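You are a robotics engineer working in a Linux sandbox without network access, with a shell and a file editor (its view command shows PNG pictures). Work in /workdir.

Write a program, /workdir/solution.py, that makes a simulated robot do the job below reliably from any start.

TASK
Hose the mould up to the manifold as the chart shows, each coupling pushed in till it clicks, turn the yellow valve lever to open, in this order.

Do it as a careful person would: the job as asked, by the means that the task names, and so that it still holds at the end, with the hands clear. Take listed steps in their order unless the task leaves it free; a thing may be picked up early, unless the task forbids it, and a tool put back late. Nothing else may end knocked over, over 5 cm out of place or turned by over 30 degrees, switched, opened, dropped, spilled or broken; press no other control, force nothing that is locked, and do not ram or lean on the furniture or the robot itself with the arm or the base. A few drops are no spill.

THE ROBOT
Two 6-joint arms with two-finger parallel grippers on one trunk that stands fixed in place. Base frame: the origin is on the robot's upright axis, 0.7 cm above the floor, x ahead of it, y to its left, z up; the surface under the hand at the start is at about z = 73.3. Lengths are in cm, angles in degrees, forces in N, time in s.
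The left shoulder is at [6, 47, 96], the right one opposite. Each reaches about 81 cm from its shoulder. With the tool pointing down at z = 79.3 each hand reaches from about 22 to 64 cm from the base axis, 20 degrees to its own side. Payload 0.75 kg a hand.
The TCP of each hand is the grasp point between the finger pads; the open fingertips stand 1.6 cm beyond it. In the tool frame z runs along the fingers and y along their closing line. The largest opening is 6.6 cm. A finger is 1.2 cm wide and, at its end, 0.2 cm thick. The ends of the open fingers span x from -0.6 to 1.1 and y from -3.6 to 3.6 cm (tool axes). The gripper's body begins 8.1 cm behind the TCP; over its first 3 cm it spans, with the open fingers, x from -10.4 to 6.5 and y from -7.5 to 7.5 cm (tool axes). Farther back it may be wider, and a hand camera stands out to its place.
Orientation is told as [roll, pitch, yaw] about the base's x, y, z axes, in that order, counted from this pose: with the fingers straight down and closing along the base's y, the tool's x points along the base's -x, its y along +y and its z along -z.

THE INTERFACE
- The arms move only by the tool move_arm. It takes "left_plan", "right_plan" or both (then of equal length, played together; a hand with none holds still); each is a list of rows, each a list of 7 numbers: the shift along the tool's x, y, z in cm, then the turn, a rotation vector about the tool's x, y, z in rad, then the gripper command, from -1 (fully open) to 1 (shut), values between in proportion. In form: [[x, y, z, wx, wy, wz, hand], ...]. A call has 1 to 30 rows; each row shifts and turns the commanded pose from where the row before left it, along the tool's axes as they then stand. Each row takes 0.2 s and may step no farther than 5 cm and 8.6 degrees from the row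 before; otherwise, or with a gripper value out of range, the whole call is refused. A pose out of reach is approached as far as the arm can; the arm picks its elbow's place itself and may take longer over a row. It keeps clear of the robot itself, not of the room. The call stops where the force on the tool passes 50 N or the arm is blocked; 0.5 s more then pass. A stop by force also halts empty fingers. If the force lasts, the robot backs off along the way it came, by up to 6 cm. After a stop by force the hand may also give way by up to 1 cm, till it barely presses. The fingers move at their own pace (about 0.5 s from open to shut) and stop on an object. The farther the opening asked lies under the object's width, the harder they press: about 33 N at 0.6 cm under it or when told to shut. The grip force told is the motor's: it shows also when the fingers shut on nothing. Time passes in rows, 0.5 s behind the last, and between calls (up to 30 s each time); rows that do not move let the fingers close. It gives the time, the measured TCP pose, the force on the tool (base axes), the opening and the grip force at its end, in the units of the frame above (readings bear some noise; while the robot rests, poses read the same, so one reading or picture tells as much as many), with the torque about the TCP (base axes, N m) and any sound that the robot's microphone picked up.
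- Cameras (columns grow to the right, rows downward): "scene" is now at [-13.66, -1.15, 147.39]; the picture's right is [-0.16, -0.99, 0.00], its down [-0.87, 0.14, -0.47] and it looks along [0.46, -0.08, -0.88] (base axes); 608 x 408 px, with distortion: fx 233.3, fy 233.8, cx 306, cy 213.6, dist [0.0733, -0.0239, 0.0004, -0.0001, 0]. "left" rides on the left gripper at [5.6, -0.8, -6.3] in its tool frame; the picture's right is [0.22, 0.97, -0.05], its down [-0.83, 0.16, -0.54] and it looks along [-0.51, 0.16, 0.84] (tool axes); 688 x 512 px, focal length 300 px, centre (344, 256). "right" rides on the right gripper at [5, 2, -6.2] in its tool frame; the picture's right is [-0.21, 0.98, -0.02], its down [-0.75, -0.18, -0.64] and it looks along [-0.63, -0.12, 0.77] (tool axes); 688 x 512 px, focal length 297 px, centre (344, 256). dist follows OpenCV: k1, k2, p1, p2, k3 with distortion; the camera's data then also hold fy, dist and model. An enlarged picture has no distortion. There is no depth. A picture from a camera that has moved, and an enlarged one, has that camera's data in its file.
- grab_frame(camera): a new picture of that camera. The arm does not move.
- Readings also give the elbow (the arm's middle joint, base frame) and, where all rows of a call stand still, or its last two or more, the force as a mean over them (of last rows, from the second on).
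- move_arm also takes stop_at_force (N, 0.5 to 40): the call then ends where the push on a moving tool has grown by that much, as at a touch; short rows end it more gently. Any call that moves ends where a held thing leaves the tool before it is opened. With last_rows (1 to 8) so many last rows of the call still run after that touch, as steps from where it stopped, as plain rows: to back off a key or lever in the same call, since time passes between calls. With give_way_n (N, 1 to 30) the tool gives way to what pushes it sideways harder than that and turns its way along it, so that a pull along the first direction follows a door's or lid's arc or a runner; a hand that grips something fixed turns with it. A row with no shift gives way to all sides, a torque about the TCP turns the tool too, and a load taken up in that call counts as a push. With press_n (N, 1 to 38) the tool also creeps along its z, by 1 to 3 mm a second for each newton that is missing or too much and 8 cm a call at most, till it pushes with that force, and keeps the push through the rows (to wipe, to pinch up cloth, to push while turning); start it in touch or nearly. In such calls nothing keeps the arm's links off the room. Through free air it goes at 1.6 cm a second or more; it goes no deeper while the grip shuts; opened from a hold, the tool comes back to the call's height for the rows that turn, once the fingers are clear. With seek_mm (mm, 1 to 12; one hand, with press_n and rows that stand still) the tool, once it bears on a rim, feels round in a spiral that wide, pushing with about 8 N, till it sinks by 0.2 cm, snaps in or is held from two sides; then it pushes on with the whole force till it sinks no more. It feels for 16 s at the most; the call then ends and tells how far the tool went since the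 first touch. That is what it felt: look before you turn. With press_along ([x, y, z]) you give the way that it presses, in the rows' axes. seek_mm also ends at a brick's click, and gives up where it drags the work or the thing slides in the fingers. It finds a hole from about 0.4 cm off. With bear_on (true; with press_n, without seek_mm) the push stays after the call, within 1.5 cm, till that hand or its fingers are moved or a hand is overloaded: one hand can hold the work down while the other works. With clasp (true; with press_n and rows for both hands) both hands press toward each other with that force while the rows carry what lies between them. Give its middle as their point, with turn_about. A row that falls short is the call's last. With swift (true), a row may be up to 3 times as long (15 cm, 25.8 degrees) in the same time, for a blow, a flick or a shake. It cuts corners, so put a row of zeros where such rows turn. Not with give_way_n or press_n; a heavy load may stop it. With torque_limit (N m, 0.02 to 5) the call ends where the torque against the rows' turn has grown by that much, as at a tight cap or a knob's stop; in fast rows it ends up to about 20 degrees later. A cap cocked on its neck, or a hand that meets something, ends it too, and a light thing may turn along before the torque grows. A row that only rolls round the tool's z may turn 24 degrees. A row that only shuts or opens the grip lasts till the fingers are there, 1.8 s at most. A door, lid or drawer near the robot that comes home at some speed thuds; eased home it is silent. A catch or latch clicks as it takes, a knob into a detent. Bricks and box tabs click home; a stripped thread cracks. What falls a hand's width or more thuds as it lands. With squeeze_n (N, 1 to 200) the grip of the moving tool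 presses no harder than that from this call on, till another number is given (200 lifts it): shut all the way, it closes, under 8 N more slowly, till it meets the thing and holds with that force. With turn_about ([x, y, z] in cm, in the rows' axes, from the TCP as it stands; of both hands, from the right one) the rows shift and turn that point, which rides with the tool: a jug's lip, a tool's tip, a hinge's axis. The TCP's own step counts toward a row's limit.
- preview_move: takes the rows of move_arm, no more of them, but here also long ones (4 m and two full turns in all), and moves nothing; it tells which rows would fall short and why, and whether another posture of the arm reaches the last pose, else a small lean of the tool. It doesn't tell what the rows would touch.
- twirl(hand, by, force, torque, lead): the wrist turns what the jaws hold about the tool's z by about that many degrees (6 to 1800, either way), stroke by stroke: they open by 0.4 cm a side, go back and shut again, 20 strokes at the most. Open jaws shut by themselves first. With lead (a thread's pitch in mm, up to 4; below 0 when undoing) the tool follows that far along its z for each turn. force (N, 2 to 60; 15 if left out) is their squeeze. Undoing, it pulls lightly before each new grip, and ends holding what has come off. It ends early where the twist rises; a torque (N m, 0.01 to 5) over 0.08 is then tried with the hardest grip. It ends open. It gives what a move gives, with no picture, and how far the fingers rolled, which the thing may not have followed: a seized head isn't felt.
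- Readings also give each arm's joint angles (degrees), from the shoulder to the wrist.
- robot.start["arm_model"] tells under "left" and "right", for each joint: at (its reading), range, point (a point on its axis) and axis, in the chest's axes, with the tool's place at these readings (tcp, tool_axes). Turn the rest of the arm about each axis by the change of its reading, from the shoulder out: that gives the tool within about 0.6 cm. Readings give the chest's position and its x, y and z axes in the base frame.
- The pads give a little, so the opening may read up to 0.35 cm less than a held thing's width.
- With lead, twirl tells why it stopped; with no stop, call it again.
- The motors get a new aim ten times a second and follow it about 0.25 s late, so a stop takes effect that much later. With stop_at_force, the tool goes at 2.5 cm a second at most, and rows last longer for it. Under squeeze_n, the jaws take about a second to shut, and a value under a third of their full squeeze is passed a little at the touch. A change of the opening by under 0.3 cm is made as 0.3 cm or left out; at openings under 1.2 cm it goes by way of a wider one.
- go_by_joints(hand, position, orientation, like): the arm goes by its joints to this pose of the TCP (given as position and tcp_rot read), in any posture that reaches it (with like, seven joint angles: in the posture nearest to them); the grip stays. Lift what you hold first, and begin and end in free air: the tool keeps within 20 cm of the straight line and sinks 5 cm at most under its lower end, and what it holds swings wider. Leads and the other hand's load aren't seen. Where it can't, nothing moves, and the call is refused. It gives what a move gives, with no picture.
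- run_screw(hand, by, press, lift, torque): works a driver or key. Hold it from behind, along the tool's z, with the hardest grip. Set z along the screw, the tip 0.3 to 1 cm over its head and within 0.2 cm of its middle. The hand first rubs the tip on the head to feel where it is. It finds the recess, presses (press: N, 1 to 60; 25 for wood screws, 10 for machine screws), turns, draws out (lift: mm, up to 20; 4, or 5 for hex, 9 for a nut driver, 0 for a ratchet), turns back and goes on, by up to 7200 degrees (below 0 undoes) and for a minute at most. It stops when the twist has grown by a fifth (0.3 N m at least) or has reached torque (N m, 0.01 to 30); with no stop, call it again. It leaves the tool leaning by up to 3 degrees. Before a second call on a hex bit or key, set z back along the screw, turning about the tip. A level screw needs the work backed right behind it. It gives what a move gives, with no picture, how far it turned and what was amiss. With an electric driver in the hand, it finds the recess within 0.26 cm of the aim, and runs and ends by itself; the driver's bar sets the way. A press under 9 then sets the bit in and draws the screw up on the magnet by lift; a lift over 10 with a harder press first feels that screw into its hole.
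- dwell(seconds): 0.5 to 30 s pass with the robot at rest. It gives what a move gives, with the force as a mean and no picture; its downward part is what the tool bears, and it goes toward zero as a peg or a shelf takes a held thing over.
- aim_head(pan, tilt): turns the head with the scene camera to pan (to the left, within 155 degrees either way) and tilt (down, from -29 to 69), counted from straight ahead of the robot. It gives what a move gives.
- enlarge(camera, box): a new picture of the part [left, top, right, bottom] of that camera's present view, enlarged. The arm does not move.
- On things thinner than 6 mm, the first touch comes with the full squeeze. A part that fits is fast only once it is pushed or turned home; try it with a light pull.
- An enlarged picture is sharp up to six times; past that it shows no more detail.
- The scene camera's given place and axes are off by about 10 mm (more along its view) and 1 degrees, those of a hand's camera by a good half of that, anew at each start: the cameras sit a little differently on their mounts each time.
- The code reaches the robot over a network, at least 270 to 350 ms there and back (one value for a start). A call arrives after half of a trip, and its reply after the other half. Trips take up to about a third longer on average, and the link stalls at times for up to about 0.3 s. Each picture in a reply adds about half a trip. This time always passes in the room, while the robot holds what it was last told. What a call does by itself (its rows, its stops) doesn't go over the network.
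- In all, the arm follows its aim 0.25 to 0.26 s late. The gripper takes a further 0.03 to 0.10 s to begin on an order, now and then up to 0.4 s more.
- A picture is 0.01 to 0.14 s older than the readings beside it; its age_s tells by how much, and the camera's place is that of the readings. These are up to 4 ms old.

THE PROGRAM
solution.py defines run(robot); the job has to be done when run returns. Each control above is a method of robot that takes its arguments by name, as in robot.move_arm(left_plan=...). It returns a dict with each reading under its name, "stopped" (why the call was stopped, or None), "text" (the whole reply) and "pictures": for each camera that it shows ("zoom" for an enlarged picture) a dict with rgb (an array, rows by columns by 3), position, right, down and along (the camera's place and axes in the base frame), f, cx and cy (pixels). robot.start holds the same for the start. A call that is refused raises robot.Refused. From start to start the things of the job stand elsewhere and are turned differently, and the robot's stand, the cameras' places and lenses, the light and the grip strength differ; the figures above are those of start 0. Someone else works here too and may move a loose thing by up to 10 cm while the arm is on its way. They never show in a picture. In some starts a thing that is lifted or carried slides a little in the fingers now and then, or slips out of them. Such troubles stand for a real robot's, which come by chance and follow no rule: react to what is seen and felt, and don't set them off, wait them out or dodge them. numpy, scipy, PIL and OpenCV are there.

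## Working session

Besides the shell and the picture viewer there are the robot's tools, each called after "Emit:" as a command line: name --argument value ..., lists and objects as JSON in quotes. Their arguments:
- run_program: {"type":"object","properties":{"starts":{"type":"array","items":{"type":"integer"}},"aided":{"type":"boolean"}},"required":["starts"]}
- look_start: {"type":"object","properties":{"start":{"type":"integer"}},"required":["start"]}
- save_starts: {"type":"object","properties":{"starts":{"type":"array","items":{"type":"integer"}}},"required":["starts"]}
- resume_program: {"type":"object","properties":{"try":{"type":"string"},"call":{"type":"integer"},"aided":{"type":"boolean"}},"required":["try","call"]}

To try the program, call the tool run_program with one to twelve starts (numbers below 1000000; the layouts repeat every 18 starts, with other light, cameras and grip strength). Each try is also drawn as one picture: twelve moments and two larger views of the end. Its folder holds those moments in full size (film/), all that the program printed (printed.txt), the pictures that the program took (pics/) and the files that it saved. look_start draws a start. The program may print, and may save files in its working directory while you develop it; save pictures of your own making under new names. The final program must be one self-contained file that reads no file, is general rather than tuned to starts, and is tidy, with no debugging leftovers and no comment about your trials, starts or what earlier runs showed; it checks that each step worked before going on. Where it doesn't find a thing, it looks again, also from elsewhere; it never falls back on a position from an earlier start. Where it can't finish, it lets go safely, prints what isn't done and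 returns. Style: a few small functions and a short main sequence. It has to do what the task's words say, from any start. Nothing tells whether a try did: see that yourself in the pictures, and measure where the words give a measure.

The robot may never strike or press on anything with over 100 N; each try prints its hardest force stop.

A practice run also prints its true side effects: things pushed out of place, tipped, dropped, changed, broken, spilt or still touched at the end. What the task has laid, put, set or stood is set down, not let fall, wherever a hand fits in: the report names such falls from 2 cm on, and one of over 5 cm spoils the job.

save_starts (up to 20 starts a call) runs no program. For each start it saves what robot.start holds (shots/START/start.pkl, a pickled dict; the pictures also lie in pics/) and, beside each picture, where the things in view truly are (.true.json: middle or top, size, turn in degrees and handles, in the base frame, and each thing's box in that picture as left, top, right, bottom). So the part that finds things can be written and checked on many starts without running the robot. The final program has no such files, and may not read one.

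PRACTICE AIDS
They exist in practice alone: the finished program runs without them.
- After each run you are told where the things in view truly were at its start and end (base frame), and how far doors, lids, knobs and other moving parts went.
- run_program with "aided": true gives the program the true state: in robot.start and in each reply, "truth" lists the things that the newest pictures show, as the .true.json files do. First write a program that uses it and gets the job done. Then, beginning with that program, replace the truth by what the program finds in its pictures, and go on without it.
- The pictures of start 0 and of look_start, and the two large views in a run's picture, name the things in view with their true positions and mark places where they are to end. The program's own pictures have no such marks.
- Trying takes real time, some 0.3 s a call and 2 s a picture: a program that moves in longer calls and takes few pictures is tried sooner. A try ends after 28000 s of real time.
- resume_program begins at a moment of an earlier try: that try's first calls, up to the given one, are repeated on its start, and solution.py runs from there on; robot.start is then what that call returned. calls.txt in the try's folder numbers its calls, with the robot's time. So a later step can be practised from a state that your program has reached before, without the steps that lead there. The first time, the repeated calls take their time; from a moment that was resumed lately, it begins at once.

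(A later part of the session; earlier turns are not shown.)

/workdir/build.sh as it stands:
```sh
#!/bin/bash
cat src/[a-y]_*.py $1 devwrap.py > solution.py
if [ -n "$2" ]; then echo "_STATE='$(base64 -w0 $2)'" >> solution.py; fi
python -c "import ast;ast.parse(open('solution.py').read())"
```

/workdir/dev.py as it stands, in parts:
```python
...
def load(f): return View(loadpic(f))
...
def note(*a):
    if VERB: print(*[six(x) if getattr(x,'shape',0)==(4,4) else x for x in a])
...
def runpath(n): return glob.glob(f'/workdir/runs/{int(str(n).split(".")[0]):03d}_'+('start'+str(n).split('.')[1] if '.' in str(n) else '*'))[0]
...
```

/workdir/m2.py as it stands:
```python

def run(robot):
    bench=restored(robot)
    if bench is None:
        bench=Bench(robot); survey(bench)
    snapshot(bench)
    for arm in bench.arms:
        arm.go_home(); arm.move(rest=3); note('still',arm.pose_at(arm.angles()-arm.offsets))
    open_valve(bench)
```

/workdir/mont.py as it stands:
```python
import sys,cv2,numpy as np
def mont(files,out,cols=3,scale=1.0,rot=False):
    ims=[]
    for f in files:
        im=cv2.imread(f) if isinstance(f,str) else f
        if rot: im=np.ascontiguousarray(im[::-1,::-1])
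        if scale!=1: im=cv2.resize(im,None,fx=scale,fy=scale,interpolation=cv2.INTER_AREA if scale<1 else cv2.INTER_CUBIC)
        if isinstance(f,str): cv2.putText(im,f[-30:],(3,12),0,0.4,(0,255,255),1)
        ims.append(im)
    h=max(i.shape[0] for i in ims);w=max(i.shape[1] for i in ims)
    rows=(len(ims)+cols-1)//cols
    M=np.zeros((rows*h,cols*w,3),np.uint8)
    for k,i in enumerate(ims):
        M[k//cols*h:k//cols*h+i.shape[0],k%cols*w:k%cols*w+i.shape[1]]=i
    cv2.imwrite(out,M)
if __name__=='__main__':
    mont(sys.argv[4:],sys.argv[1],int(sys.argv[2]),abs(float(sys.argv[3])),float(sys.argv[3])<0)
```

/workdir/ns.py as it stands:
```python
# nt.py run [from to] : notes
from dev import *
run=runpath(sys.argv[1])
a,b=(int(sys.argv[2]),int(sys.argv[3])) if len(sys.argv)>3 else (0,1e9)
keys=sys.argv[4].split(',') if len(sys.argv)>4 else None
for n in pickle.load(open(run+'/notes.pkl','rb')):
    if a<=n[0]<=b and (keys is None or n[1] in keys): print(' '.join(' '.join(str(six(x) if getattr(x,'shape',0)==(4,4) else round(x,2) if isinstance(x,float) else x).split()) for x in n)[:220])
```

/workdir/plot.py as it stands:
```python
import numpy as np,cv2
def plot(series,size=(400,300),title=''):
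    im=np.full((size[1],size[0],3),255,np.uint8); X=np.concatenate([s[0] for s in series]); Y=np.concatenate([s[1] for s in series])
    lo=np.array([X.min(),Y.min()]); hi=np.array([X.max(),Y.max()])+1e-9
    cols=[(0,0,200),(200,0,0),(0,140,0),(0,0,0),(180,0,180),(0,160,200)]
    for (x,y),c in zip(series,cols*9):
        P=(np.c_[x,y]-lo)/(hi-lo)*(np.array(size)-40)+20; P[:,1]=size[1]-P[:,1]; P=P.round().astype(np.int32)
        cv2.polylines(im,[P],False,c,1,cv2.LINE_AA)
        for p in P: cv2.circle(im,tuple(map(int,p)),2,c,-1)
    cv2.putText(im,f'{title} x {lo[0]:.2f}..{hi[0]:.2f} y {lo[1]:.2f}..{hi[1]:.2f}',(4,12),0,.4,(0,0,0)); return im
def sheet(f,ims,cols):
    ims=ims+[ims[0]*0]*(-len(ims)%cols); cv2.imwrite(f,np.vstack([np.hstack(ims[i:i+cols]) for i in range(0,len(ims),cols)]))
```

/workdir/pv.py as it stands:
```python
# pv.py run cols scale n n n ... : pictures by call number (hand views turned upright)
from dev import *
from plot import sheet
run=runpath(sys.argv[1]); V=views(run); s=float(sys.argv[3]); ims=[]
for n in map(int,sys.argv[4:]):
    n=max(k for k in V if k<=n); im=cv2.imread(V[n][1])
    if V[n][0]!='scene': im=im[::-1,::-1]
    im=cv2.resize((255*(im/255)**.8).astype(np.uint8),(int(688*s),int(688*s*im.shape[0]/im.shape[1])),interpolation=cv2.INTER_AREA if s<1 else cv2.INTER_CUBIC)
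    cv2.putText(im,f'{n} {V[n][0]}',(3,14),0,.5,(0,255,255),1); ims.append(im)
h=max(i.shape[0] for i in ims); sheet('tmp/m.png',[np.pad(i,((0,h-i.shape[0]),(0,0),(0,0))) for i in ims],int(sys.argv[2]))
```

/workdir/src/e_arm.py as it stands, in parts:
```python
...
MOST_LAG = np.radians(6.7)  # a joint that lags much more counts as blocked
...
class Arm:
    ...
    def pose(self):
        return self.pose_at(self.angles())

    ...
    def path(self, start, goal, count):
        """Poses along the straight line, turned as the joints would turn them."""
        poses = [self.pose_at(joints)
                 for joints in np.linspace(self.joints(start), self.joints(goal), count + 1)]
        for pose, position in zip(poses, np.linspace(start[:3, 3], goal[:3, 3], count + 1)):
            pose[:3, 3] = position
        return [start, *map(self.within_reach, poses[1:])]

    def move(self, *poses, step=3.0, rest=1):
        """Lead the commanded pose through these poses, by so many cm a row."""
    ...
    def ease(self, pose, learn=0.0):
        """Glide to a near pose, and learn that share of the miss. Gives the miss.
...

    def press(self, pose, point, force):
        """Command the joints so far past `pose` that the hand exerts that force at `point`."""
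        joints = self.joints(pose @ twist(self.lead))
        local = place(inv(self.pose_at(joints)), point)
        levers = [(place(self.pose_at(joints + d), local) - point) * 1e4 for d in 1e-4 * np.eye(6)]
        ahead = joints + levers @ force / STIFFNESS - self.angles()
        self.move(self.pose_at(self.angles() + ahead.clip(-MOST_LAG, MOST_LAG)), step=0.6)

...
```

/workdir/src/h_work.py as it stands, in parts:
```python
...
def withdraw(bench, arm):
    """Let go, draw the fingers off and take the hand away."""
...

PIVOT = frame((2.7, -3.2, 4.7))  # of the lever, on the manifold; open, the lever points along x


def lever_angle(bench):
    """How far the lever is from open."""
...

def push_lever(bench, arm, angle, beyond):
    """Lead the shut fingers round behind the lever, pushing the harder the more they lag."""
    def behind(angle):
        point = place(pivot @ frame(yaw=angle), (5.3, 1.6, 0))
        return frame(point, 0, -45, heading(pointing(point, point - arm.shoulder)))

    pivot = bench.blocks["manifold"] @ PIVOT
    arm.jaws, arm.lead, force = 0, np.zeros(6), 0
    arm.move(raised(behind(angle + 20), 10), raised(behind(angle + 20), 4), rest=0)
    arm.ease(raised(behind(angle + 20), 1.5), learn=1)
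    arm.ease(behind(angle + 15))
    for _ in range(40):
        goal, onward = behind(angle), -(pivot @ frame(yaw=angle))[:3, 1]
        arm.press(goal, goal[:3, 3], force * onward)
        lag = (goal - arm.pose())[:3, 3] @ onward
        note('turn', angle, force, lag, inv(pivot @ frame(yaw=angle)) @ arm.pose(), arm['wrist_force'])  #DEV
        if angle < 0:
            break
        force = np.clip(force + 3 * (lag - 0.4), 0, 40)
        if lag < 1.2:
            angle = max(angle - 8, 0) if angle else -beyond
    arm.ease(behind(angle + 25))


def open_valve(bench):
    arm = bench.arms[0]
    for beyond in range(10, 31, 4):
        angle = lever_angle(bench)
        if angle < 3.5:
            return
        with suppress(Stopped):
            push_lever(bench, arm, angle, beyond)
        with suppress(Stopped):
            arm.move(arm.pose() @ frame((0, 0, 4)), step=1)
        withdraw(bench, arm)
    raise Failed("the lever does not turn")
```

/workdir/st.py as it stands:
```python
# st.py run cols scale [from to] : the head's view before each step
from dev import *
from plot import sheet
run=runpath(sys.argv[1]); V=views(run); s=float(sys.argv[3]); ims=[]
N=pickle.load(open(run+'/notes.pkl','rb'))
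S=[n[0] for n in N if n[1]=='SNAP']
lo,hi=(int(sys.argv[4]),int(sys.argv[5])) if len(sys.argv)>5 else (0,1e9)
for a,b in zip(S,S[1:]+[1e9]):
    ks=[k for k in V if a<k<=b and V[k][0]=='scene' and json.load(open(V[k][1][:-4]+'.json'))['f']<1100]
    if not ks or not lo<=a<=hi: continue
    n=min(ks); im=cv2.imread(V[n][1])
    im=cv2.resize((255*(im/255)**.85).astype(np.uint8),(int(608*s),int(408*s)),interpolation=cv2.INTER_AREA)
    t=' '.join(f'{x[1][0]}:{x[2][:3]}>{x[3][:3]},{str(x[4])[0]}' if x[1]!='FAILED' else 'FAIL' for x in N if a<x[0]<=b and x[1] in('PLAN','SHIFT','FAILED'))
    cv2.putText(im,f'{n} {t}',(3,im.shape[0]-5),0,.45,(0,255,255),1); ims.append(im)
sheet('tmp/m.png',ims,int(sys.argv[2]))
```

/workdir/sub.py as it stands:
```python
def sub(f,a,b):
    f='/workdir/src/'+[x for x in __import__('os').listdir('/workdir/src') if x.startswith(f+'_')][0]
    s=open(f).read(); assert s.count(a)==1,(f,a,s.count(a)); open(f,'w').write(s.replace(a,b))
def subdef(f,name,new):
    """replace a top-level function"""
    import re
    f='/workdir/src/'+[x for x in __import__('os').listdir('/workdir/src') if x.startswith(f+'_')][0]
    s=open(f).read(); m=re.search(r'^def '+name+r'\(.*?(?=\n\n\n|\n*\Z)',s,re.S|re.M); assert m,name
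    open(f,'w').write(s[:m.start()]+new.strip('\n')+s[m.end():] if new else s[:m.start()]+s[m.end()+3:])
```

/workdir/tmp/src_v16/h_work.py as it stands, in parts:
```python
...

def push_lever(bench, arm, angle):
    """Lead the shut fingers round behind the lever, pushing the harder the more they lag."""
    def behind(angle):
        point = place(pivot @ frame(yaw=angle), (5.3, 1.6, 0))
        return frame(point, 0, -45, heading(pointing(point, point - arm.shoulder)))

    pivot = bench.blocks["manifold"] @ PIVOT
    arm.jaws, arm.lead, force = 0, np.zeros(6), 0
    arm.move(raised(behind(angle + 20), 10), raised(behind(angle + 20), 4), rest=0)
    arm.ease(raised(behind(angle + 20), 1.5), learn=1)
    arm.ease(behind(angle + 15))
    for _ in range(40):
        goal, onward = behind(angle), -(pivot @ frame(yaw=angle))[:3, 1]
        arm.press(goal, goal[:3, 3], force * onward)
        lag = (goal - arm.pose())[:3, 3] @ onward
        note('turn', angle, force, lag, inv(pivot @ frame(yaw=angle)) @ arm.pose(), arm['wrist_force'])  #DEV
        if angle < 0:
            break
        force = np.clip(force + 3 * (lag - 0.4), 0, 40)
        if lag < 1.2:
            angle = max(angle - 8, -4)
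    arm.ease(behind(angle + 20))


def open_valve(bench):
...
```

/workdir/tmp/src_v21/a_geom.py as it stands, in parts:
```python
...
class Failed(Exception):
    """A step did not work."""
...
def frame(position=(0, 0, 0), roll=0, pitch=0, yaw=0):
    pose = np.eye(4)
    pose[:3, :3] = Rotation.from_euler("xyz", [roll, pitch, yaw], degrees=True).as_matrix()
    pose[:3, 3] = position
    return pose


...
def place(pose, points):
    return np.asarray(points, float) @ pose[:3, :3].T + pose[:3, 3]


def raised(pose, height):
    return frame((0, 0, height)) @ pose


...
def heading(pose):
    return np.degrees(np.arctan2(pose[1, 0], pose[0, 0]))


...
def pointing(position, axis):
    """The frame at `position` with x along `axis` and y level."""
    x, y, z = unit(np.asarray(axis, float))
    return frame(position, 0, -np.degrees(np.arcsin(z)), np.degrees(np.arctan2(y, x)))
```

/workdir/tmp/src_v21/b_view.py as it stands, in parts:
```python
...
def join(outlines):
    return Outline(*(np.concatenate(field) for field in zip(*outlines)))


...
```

```bash
cd /workdir && cp -r src tmp/src_v28 && cat > tmp/ed.py <<'E'
from sub import *
sub('e','''    def press(self, pose, point, force):''','''    def press(self, pose, point, force, step=0.6):''')
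sub('e','''ahead.clip(-MOST_LAG, MOST_LAG)), step=0.6)''','''ahead.clip(-MOST_LAG, MOST_LAG)), step=step)''')
subdef('h','push_lever','''
def push_lever(bench, arm, angle):
    """Lead the shut fingers round behind the lever to its stop, pushing harder where they lag."""
    def behind(angle):
        tip = place(pivot @ frame(yaw=angle), (6.3, 0, -0.9))
        return frame(tip, 0, -42, heading(pointing(tip, tip - arm.shoulder))) @ frame(-FINGERTIP)

    pivot = bench.blocks["manifold"] @ PIVOT
    arm.jaws, arm.lead, force = 0, np.zeros(6), 0
    angle += 18
    arm.move(raised(behind(angle + 25), 10), raised(behind(angle + 25), 1.5), rest=0)
    arm.ease(raised(behind(angle + 10), 1), learn=1)
    arm.ease(behind(angle), learn=0.5)
    for _ in range(60):
        goal, onward = behind(angle - 5), -(pivot @ frame(yaw=angle))[:3, 1]
        arm.press(goal, place(goal, FINGERTIP), force * onward, step=0.2)
        tip = place(inv(pivot) @ arm.pose(), FINGERTIP)
        gain = angle - heading(pointing(tip, tip))
        note('turn', angle - gain, force, norm(tip[:2]), tip[2], arm['wrist_force'])  #DEV
        angle, force = angle - gain, max(force + 0.6 * (4 - gain), 0)
        if angle < -2 or norm(arm["wrist_force"]) > (38 if angle < 10 else 46):
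            break
    arm.ease(behind(angle + 15))
''')
subdef('h','open_valve','''
def open_valve(bench):
    arm = bench.arms[0]
    for _ in range(8):
        angle = lever_angle(bench)
        if angle < 3.5:
            return
        with suppress(Stopped):
            push_lever(bench, arm, angle)
        with suppress(Stopped):
            arm.move(arm.pose() @ frame((0, 0, 4)), step=1)
        withdraw(bench, arm)
    raise Failed("the lever does not turn")
''')
sub('h','''open, the lever points along x
''','''open, the lever points along x
FINGERTIP = np.array([0, 0, -1.4])
''')
E
PYTHONPATH=. python tmp/ed.py; cat > t19.py <<'E'
from dev import *
for k in sys.argv[1:]:
    run=runpath(k); N=pickle.load(open(run+'/notes.pkl','rb')); L={l[3]['n']:l[3] for l in pickle.load(open(run+'/log.pkl','rb'))}
    out=[]
    for n in N:
        if n[1]=='lever': out.append(f'\n  L{n[3]:.0f}')
        if n[1]=='turn':
            j=L[n[0]]['left_joint angles']; F=n[6]
            out.append(f'{n[2]:.0f}:f{n[3]:.0f} r{n[4]:.1f} z{n[5]:.1f} F{norm(F):.0f}')
        if n[1]=='STOP' and out: out.append('STOP')
    print(k,'|'.join(out)[:1500],'elbow',j[3])
E
./build.sh m2.py runs/028_start9/state314.pkl
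```

```text
(no output)
```

Emit:
resume_program --try "028_start9" --call 314 --aided true

```text
start 9: the program ran to its end; ended at 673 s after 58 calls; force stops 0; side effects: none; picture: runs/029_start9/film.png
truly, at the start (base frame, cm): black hose middle [37.5, 15.8, 75.5]; black coupling middle [47.1, 19.7, 75.5], turned -94.0 degrees; black coupling middle [48.7, 12.0, 75.5], turned -88.0 degrees; red hose middle [27.1, 3.5, 75.1]; red coupling middle [43.3, 9.1, 75.5], turned -107.0 degrees; red coupling middle [30.8, -12.4, 75.5], turned -124.0 degrees; blue hose middle [34.0, -24.1, 75.1]; blue coupling middle [48.2, -21.5, 75.5], turned -113.0 degrees; blue coupling middle [35.9, -39.2, 75.5], turned -147.0 degrees; yellow valve lever middle [55.1, 0.8, 84.5], turned to 0.0 degrees (shut 0.0, open 90.0); steel mould middle [64.5, -23.1, 79.9], turned -80.0 degrees
truly, at the end (base frame, cm): black hose middle [46.6, -26.6, 78.4]; black coupling middle [56.3, -27.4, 80.2], turned -81.0 degrees; black coupling middle [55.3, -21.9, 80.2], turned -79.0 degrees; red hose middle [47.2, -15.4, 80.2]; red coupling middle [50.9, 3.2, 80.2], turned -94.0 degrees; red coupling middle [57.3, -32.9, 80.2], turned -81.0 degrees; blue hose middle [42.1, -11.1, 78.0]; blue coupling middle [50.1, -3.2, 80.2], turned -94.0 degrees; blue coupling middle [54.4, -16.4, 80.2], turned -80.0 degrees; yellow valve lever middle [59.0, -4.1, 84.5], turned to 90.0 degrees (shut 0.0, open 90.0)
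truly, parts that move: yellow valve lever turns from 0 (shut) to 90 (open) degrees: 0 at the start, 0 to 90 on the way, 90 at the end
```

```bash
cd /workdir && python t19.py 29
```

```text
29 
  L87|100:f0 r6.2 z-0.9 F14|94:f0 r6.2 z-0.9 F15|94:f0 r5.8 z-1.2 F17|93:f2 r5.8 z-1.3 F19|93:f4 r5.8 z-1.3 F16|93:f6 r5.8 z-1.3 F14|93:f9 r5.8 z-1.3 F13|93:f11 r5.8 z-1.3 F19|93:f13 r5.8 z-1.3 F28|92:f16 r5.8 z-1.3 F23|92:f18 r5.8 z-1.3 F21|92:f20 r5.8 z-1.3 F25|91:f22 r5.8 z-1.3 F24|90:f25 r5.8 z-1.3 F33|88:f26 r5.8 z-1.3 F35|87:f27 r5.8 z-1.3 F34|85:f29 r5.8 z-1.3 F34|83:f30 r5.8 z-1.3 F34|79:f31 r5.8 z-1.3 F36|77:f32 r5.9 z-1.3 F36|72:f32 r5.9 z-1.3 F38|66:f32 r5.9 z-1.3 F39|61:f31 r6.0 z-1.3 F38|55:f30 r6.0 z-1.3 F41|49:f29 r6.1 z-1.3 F37|42:f28 r6.1 z-1.4 F41|36:f26 r6.2 z-1.4 F42|28:f25 r6.2 z-1.4 F42|22:f23 r6.3 z-1.4 F40|17:f22 r6.3 z-1.4 F41|13:f21 r6.3 z-1.4 F37|10:f21 r6.3 z-1.4 F26|10:f21 r6.3 z-1.4 F19|10:f24 r6.3 z-1.4 F24|10:f26 r6.3 z-1.4 F17|9:f29 r6.3 z-1.4 F14|9:f30 r6.3 z-1.4 F35|9:f33 r6.3 z-1.4 F17|8:f35 r6.3 z-1.4 F15|8:f37 r6.3 z-1.4 F15|8:f40 r6.3 z-1.4 F13|8:f42 r6.3 z-1.4 F14|8:f44 r6.3 z-1.4 F16|8:f47 r6.3 z-1.4 F38|
  L-0 elbow 30.1
```

```bash
cd /workdir && cat > tmp/ed.py <<'E'
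from sub import *
sub('h','''        angle, force = angle - gain, max(force + 0.6 * (4 - gain), 0)
        if angle < -2 or norm(arm["wrist_force"]) > (38 if angle < 10 else 46):''','''        angle, force = angle - gain, max(force + 0.8 * (3.5 - gain), 0)
        if angle < 3 or force > 50 or norm(arm["wrist_force"]) > (38 if angle < 10 else 47):''')
E
PYTHONPATH=. python tmp/ed.py; ./build.sh m2.py runs/028_start0/state286.pkl
```

```text
(no output)
```

Emit:
resume_program --try "028_start0" --call 286 --aided true

```text
start 0: the program ran to its end; ended at 582 s after 47 calls; force stops 0; side effects: none; picture: runs/030_start0/film.png
truly, at the start (base frame, cm): black hose middle [27.0, 6.3, 73.8]; black coupling middle [27.6, 19.1, 74.2], turned -30.0 degrees; black coupling middle [40.2, 8.0, 74.2], turned -58.0 degrees; red hose middle [38.7, -10.9, 73.8]; red coupling middle [49.1, -1.0, 74.2], turned -100.0 degrees; red coupling middle [51.1, -21.8, 74.2], turned -90.0 degrees; blue hose middle [31.9, -35.4, 73.8]; blue coupling middle [41.2, -28.0, 74.2], turned -95.0 degrees; blue coupling middle [43.7, -43.7, 74.2], turned -99.0 degrees; yellow valve lever middle [54.1, 10.2, 83.3], turned to 0.0 degrees (shut 0.0, open 90.0); steel mould middle [63.0, -14.8, 78.6], turned -66.0 degrees
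truly, at the end (base frame, cm): black hose middle [46.6, -22.9, 77.1]; black coupling middle [56.1, -20.9, 78.9], turned -68.0 degrees; black coupling middle [53.7, -15.9, 78.9], turned -64.0 degrees; red hose middle [48.7, -8.6, 79.4]; red coupling middle [49.6, 11.6, 78.9], turned -82.0 degrees; red coupling middle [58.4, -26.0, 78.9], turned -67.0 degrees; blue hose middle [40.8, -4.8, 77.6]; blue coupling middle [51.5, -10.7, 78.9], turned 114.0 degrees; blue coupling middle [50.1, 5.3, 78.8], turned 95.0 degrees; yellow valve lever middle [59.0, 6.1, 83.3], turned to 90.0 degrees (shut 0.0, open 90.0)
truly, parts that move: yellow valve lever turns from 0 (shut) to 90 (open) degrees: 0 at the start, 0 to 90 on the way, 90 at the end
```

```bash
cd /workdir && python t19.py 30; python su.py 28.7 28.14; python ns.py 28.7 218 226 in,block,LOST; rm -f tmp/m.png; python pv.py 28.7 2 0.9 221 222
```

```text
30 
  L89|104:f0 r6.4 z-1.1 F12|99:f0 r6.4 z-1.1 F13|96:f0 r6.2 z-1.1 F13|95:f0 r6.2 z-1.1 F18|94:f2 r6.2 z-1.1 F23|94:f5 r6.2 z-1.1 F23|94:f7 r6.2 z-1.1 F25|92:f10 r6.2 z-1.1 F19|91:f11 r6.2 z-1.1 F26|89:f13 r6.2 z-1.1 F25|85:f14 r6.2 z-1.1 F27|83:f14 r6.2 z-1.1 F28|80:f15 r6.2 z-1.1 F28|76:f16 r6.3 z-1.1 F19|71:f15 r6.3 z-1.1 F29|67:f14 r6.3 z-1.1 F29|64:f14 r6.3 z-1.1 F29|59:f13 r6.3 z-1.1 F30|55:f12 r6.3 z-1.1 F30|51:f12 r6.3 z-1.1 F30|47:f12 r6.3 z-1.1 F32|44:f12 r6.3 z-1.1 F30|41:f12 r6.3 z-1.1 F32|37:f12 r6.4 z-1.1 F32|34:f12 r6.3 z-1.1 F31|30:f12 r6.3 z-1.1 F32|26:f12 r6.3 z-1.1 F31|22:f11 r6.3 z-1.1 F32|18:f11 r6.3 z-1.1 F33|15:f10 r6.3 z-1.1 F33|11:f11 r6.3 z-1.1 F30|8:f10 r6.3 z-1.1 F36|8:f11 r6.3 z-1.2 F49|
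  L-1 elbow 69.7
028_start7 @40 shift black l t28 | @61 2 r1.0 t16 F24 | @93 3 r0.9 t16 F24 | @125 RET r0.5 t16 F24 | @157 FLO r0.8 t16 F20 | @188 1 r1.0 t16 F20 | @220 TUG blue r t22 op0.0 LOSTFLOW STOP FAIL he right arm was stopped | @233 ? F44 STOP FAIL d not click in port FLOW | @258 ? F40 STOP FAIL d not click in port FLOW | @282 ? F52 STOP FAIL d not click in port FLOW | @309 ? F44 FAIL d not click in port FLOW | @334 ? F44 STOP FAIL d not click in port FLOW
028_start14 @48 shift black l t16 | @67 2 r1.0 t16 F16 | @97 TUG black r t22 op0.57 | @110 TUG black r t16 op0.56 | @123 TUG black r t10 op0.61 | @136 3 r1.0 t16 dn3 [ 0. -0.1 0.5] runs22/10 FAIL does not go into port 3 | @218 3 r1.0 t16 FAIL is not where it was seen | @240 3 r1.0 t16 FAIL is not where it was seen | @262 3 r1.0 t16 runs21/9 FAIL does not go into port 3
221 block manifold [ 0.09 0.05 0.02 -0.01 0.01 -0.02] 0.45
221 in RETURN 0.62 [ 1.17 -0.01 -0.01 0. 0.11 1.35]
221 in FLOW 0.44 [ 1.2 0.01 -0.01 0. 0.08 1.97]
221 LOST FLOW
222 block mould [ 0.06 0.03 0.02 -0.06 -0.17 -0.19] 0.66
222 in 1 0.62 [ 1.19 -0.01 -0. -0. 0.05 -0.43]
222 in 2 0.51 [ 1.21 0.03 -0.01 0. 0.21 1.44]
222 in 3 0.53 [ 1.3 0.04 -0.01 0. 0.07 0.01]
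222 in 4 0.0 [ 1.27 0.3 -0.01 0. 0.17 1.47]
```

View /workdir/tmp/m.png

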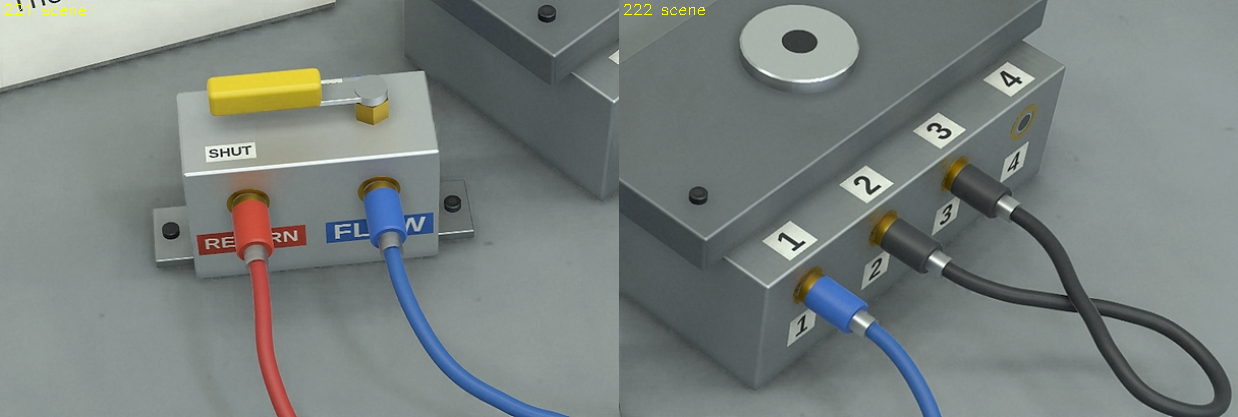

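```bash
cd /workdir && cat > t20.py <<'E'
from dev import *
P=[];U=[]
for run in sorted(glob.glob('runs/0[12]*')):
    if not os.path.exists(run+'/notes.pkl'): continue
    N=pickle.load(open(run+'/notes.pkl','rb'))
    for n in N:
        if n[1]=='SNAP' and os.path.exists(run+f'/state{n[0]}.pkl'): pl=pickle.load(open(run+f'/state{n[0]}.pkl','rb'))[0]['plugged']
        if n[1]=='in' and len(n)==5:
            (P if n[2] in pl else U).append((run[5:],n[0],n[2],round(float(n[3]),2),round(float(n[4][0,3]),2)))
print(len(P),sorted(P,key=lambda x:x[3])[:8]); print(sorted(P,key=lambda x:x[4])[:8]); print([u for u in U if u[3]>0.1],len(U))
E
python t20.py; rm -f tmp/m.png; python st.py 28.14 3 0.7
```

```text
Traceback (most recent call last):
  File "/workdir/t20.py", line 7, in <module>
    if n[1]=='SNAP' and os.path.exists(run+f'/state{n[0]}.pkl'): pl=pickle.load(open(run+f'/state{n[0]}.pkl','rb'))[0]['plugged']
       ^^^^^^^^^^^^
ValueError: The truth value of an array with more than one element is ambiguous. Use a.any() or a.all()
```

View /workdir/tmp/m.png

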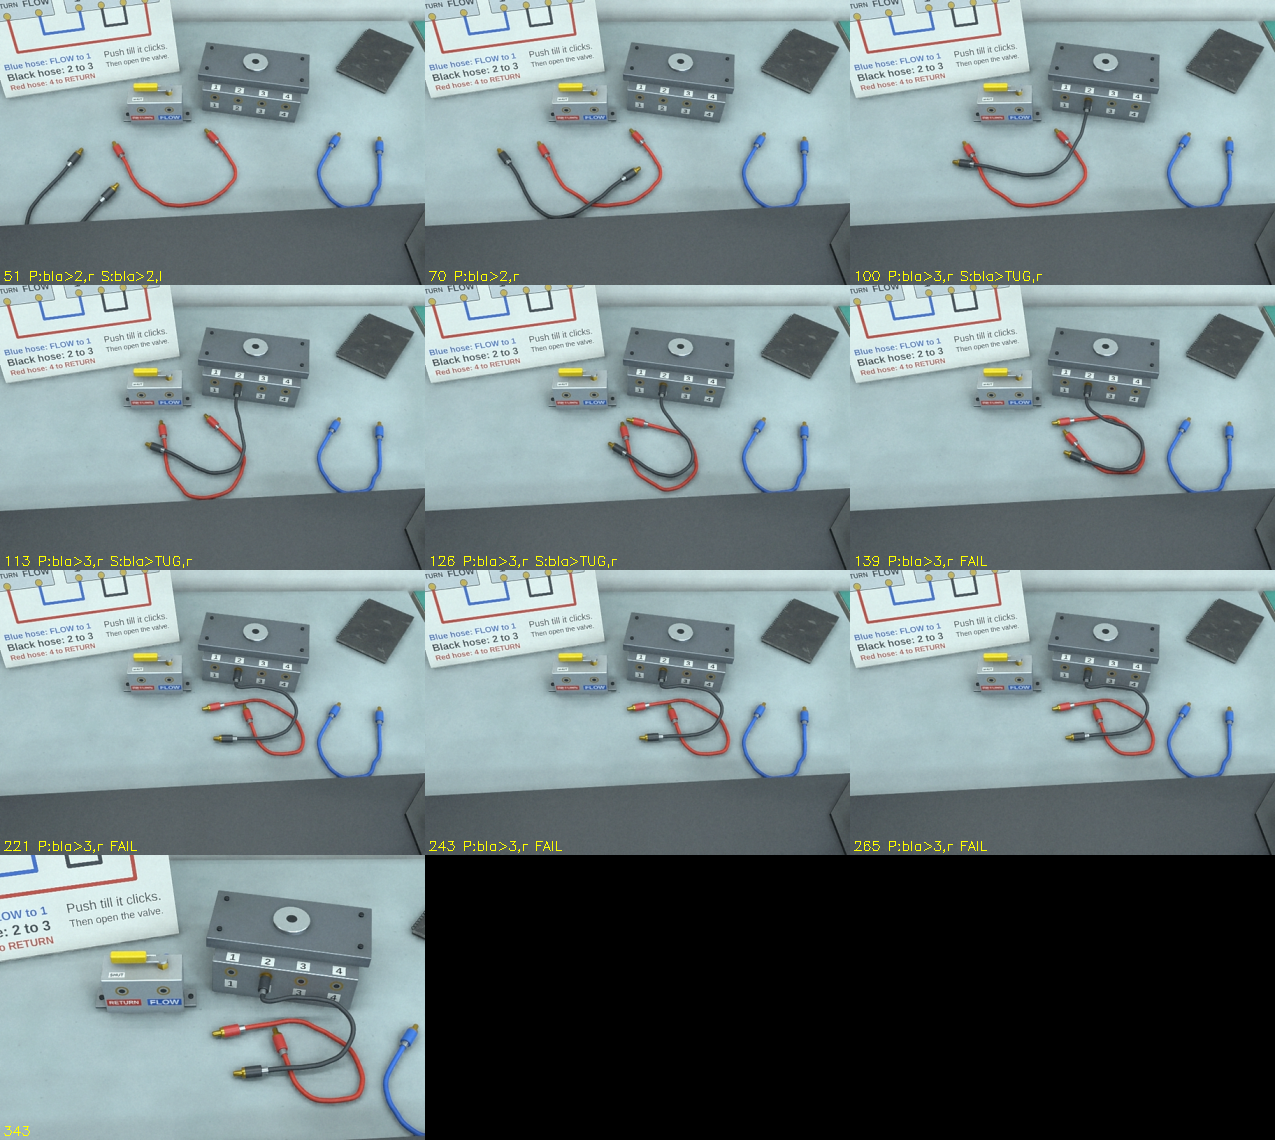

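```bash
cd /workdir && sed -i "s/if n\[1\]=='SNAP' and/if not isinstance(n[1],str): continue\n        if n[1]=='SNAP' and/" t20.py; python t20.py; python ns.py 28.14 136 175 run,route,sight,PLAN,ends | cut -c1-200; rm -f tmp/m.png; python pv.py 28.14 3 0.62 143 148 157 162 170 200 234 256 290
```

```text
140 ends black [32.29 -9.04 74.4 -0.15 7.16 57.63] ([31.8, -8.1, 74.8], 61.0, 86) ([47.0, -12.3, 79.4], -12.0, 91)
140 PLAN black 3 right 1.0 [-0.4 0. -0.85 0. 16. 0. ] (False, np.True_, False, np.float64(9.195313622689708))
153 route [32.81 -8.96 77.69] [ 34.15 -12.93 77.69] [ 41.48 -16.89 83.49] 6.53
155 sight [-0.33 -0.02 -1.27 -0.05 15.83 -0.18] [ 47.75 -15.94 79.7 0.03 0.22 -13.82] 119
157 run -1 [-1.95 -0.2 -0.63 -1.16 0.69 0.73] [-10.8, -8.4, 1.3]
158 sight [-0.36 -0.02 -1.24 -0.01 15.68 -0.05] [ 47.74 -15.94 79.69 0.02 0.23 -13.97] 77
160 run -0.6 [-0.83 0.21 -0.13 0.2 0.13 0.38] [-12.2, -7.8, 1.4]
161 sight [-0.35 -0.02 -1.26 -0.05 15.34 -0.19] [ 47.75 -15.96 79.66 -0. 0.2 -13.8 ] 91
163 run -0.6 [-0.72 0.15 -0.04 0.02 0.03 0.53] [-12.2, -7.2, 0.5]
164 sight [-0.35 -0.02 -1.26 -0.04 15.22 -0.13] [ 47.74 -15.97 79.68 -0.04 0.18 -13.73] 89
166 run 0.9 [ 0.13 0.53 -0.07 -0.23 0.56 0.82] [-11.3, -3.9, 2.0]
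168 run -0.6 [-0.51 0.02 0.1 -0.03 0.03 -0.22] [-11.5, -7.8, 1.6]
169 sight [-0.35 -0.02 -1.26 -0.03 15.18 -0.1 ] [ 47.74 -15.97 79.7 -0. 0.23 -13.75] 86
171 run 0.9 [ 0.14 0.44 -0.16 -0.26 0.48 0.67] [-16.1, -8.1, 2.1]
173 run -0.6 [-0.46 -0.04 0.05 -0.06 -0.06 -0.16] [-11.1, -7.7, 1.3]
174 sight [-0.35 -0.02 -1.25 -0.05 15.08 -0.21] [ 47.73 -15.96 79.68 -0.02 0.21 -13.73] 80Traceback (most recent call last):
  File "/workdir/t20.py", line 5, in <module>
    N=pickle.load(open(run+'/notes.pkl','rb'))
EOFError: Ran out of input
```

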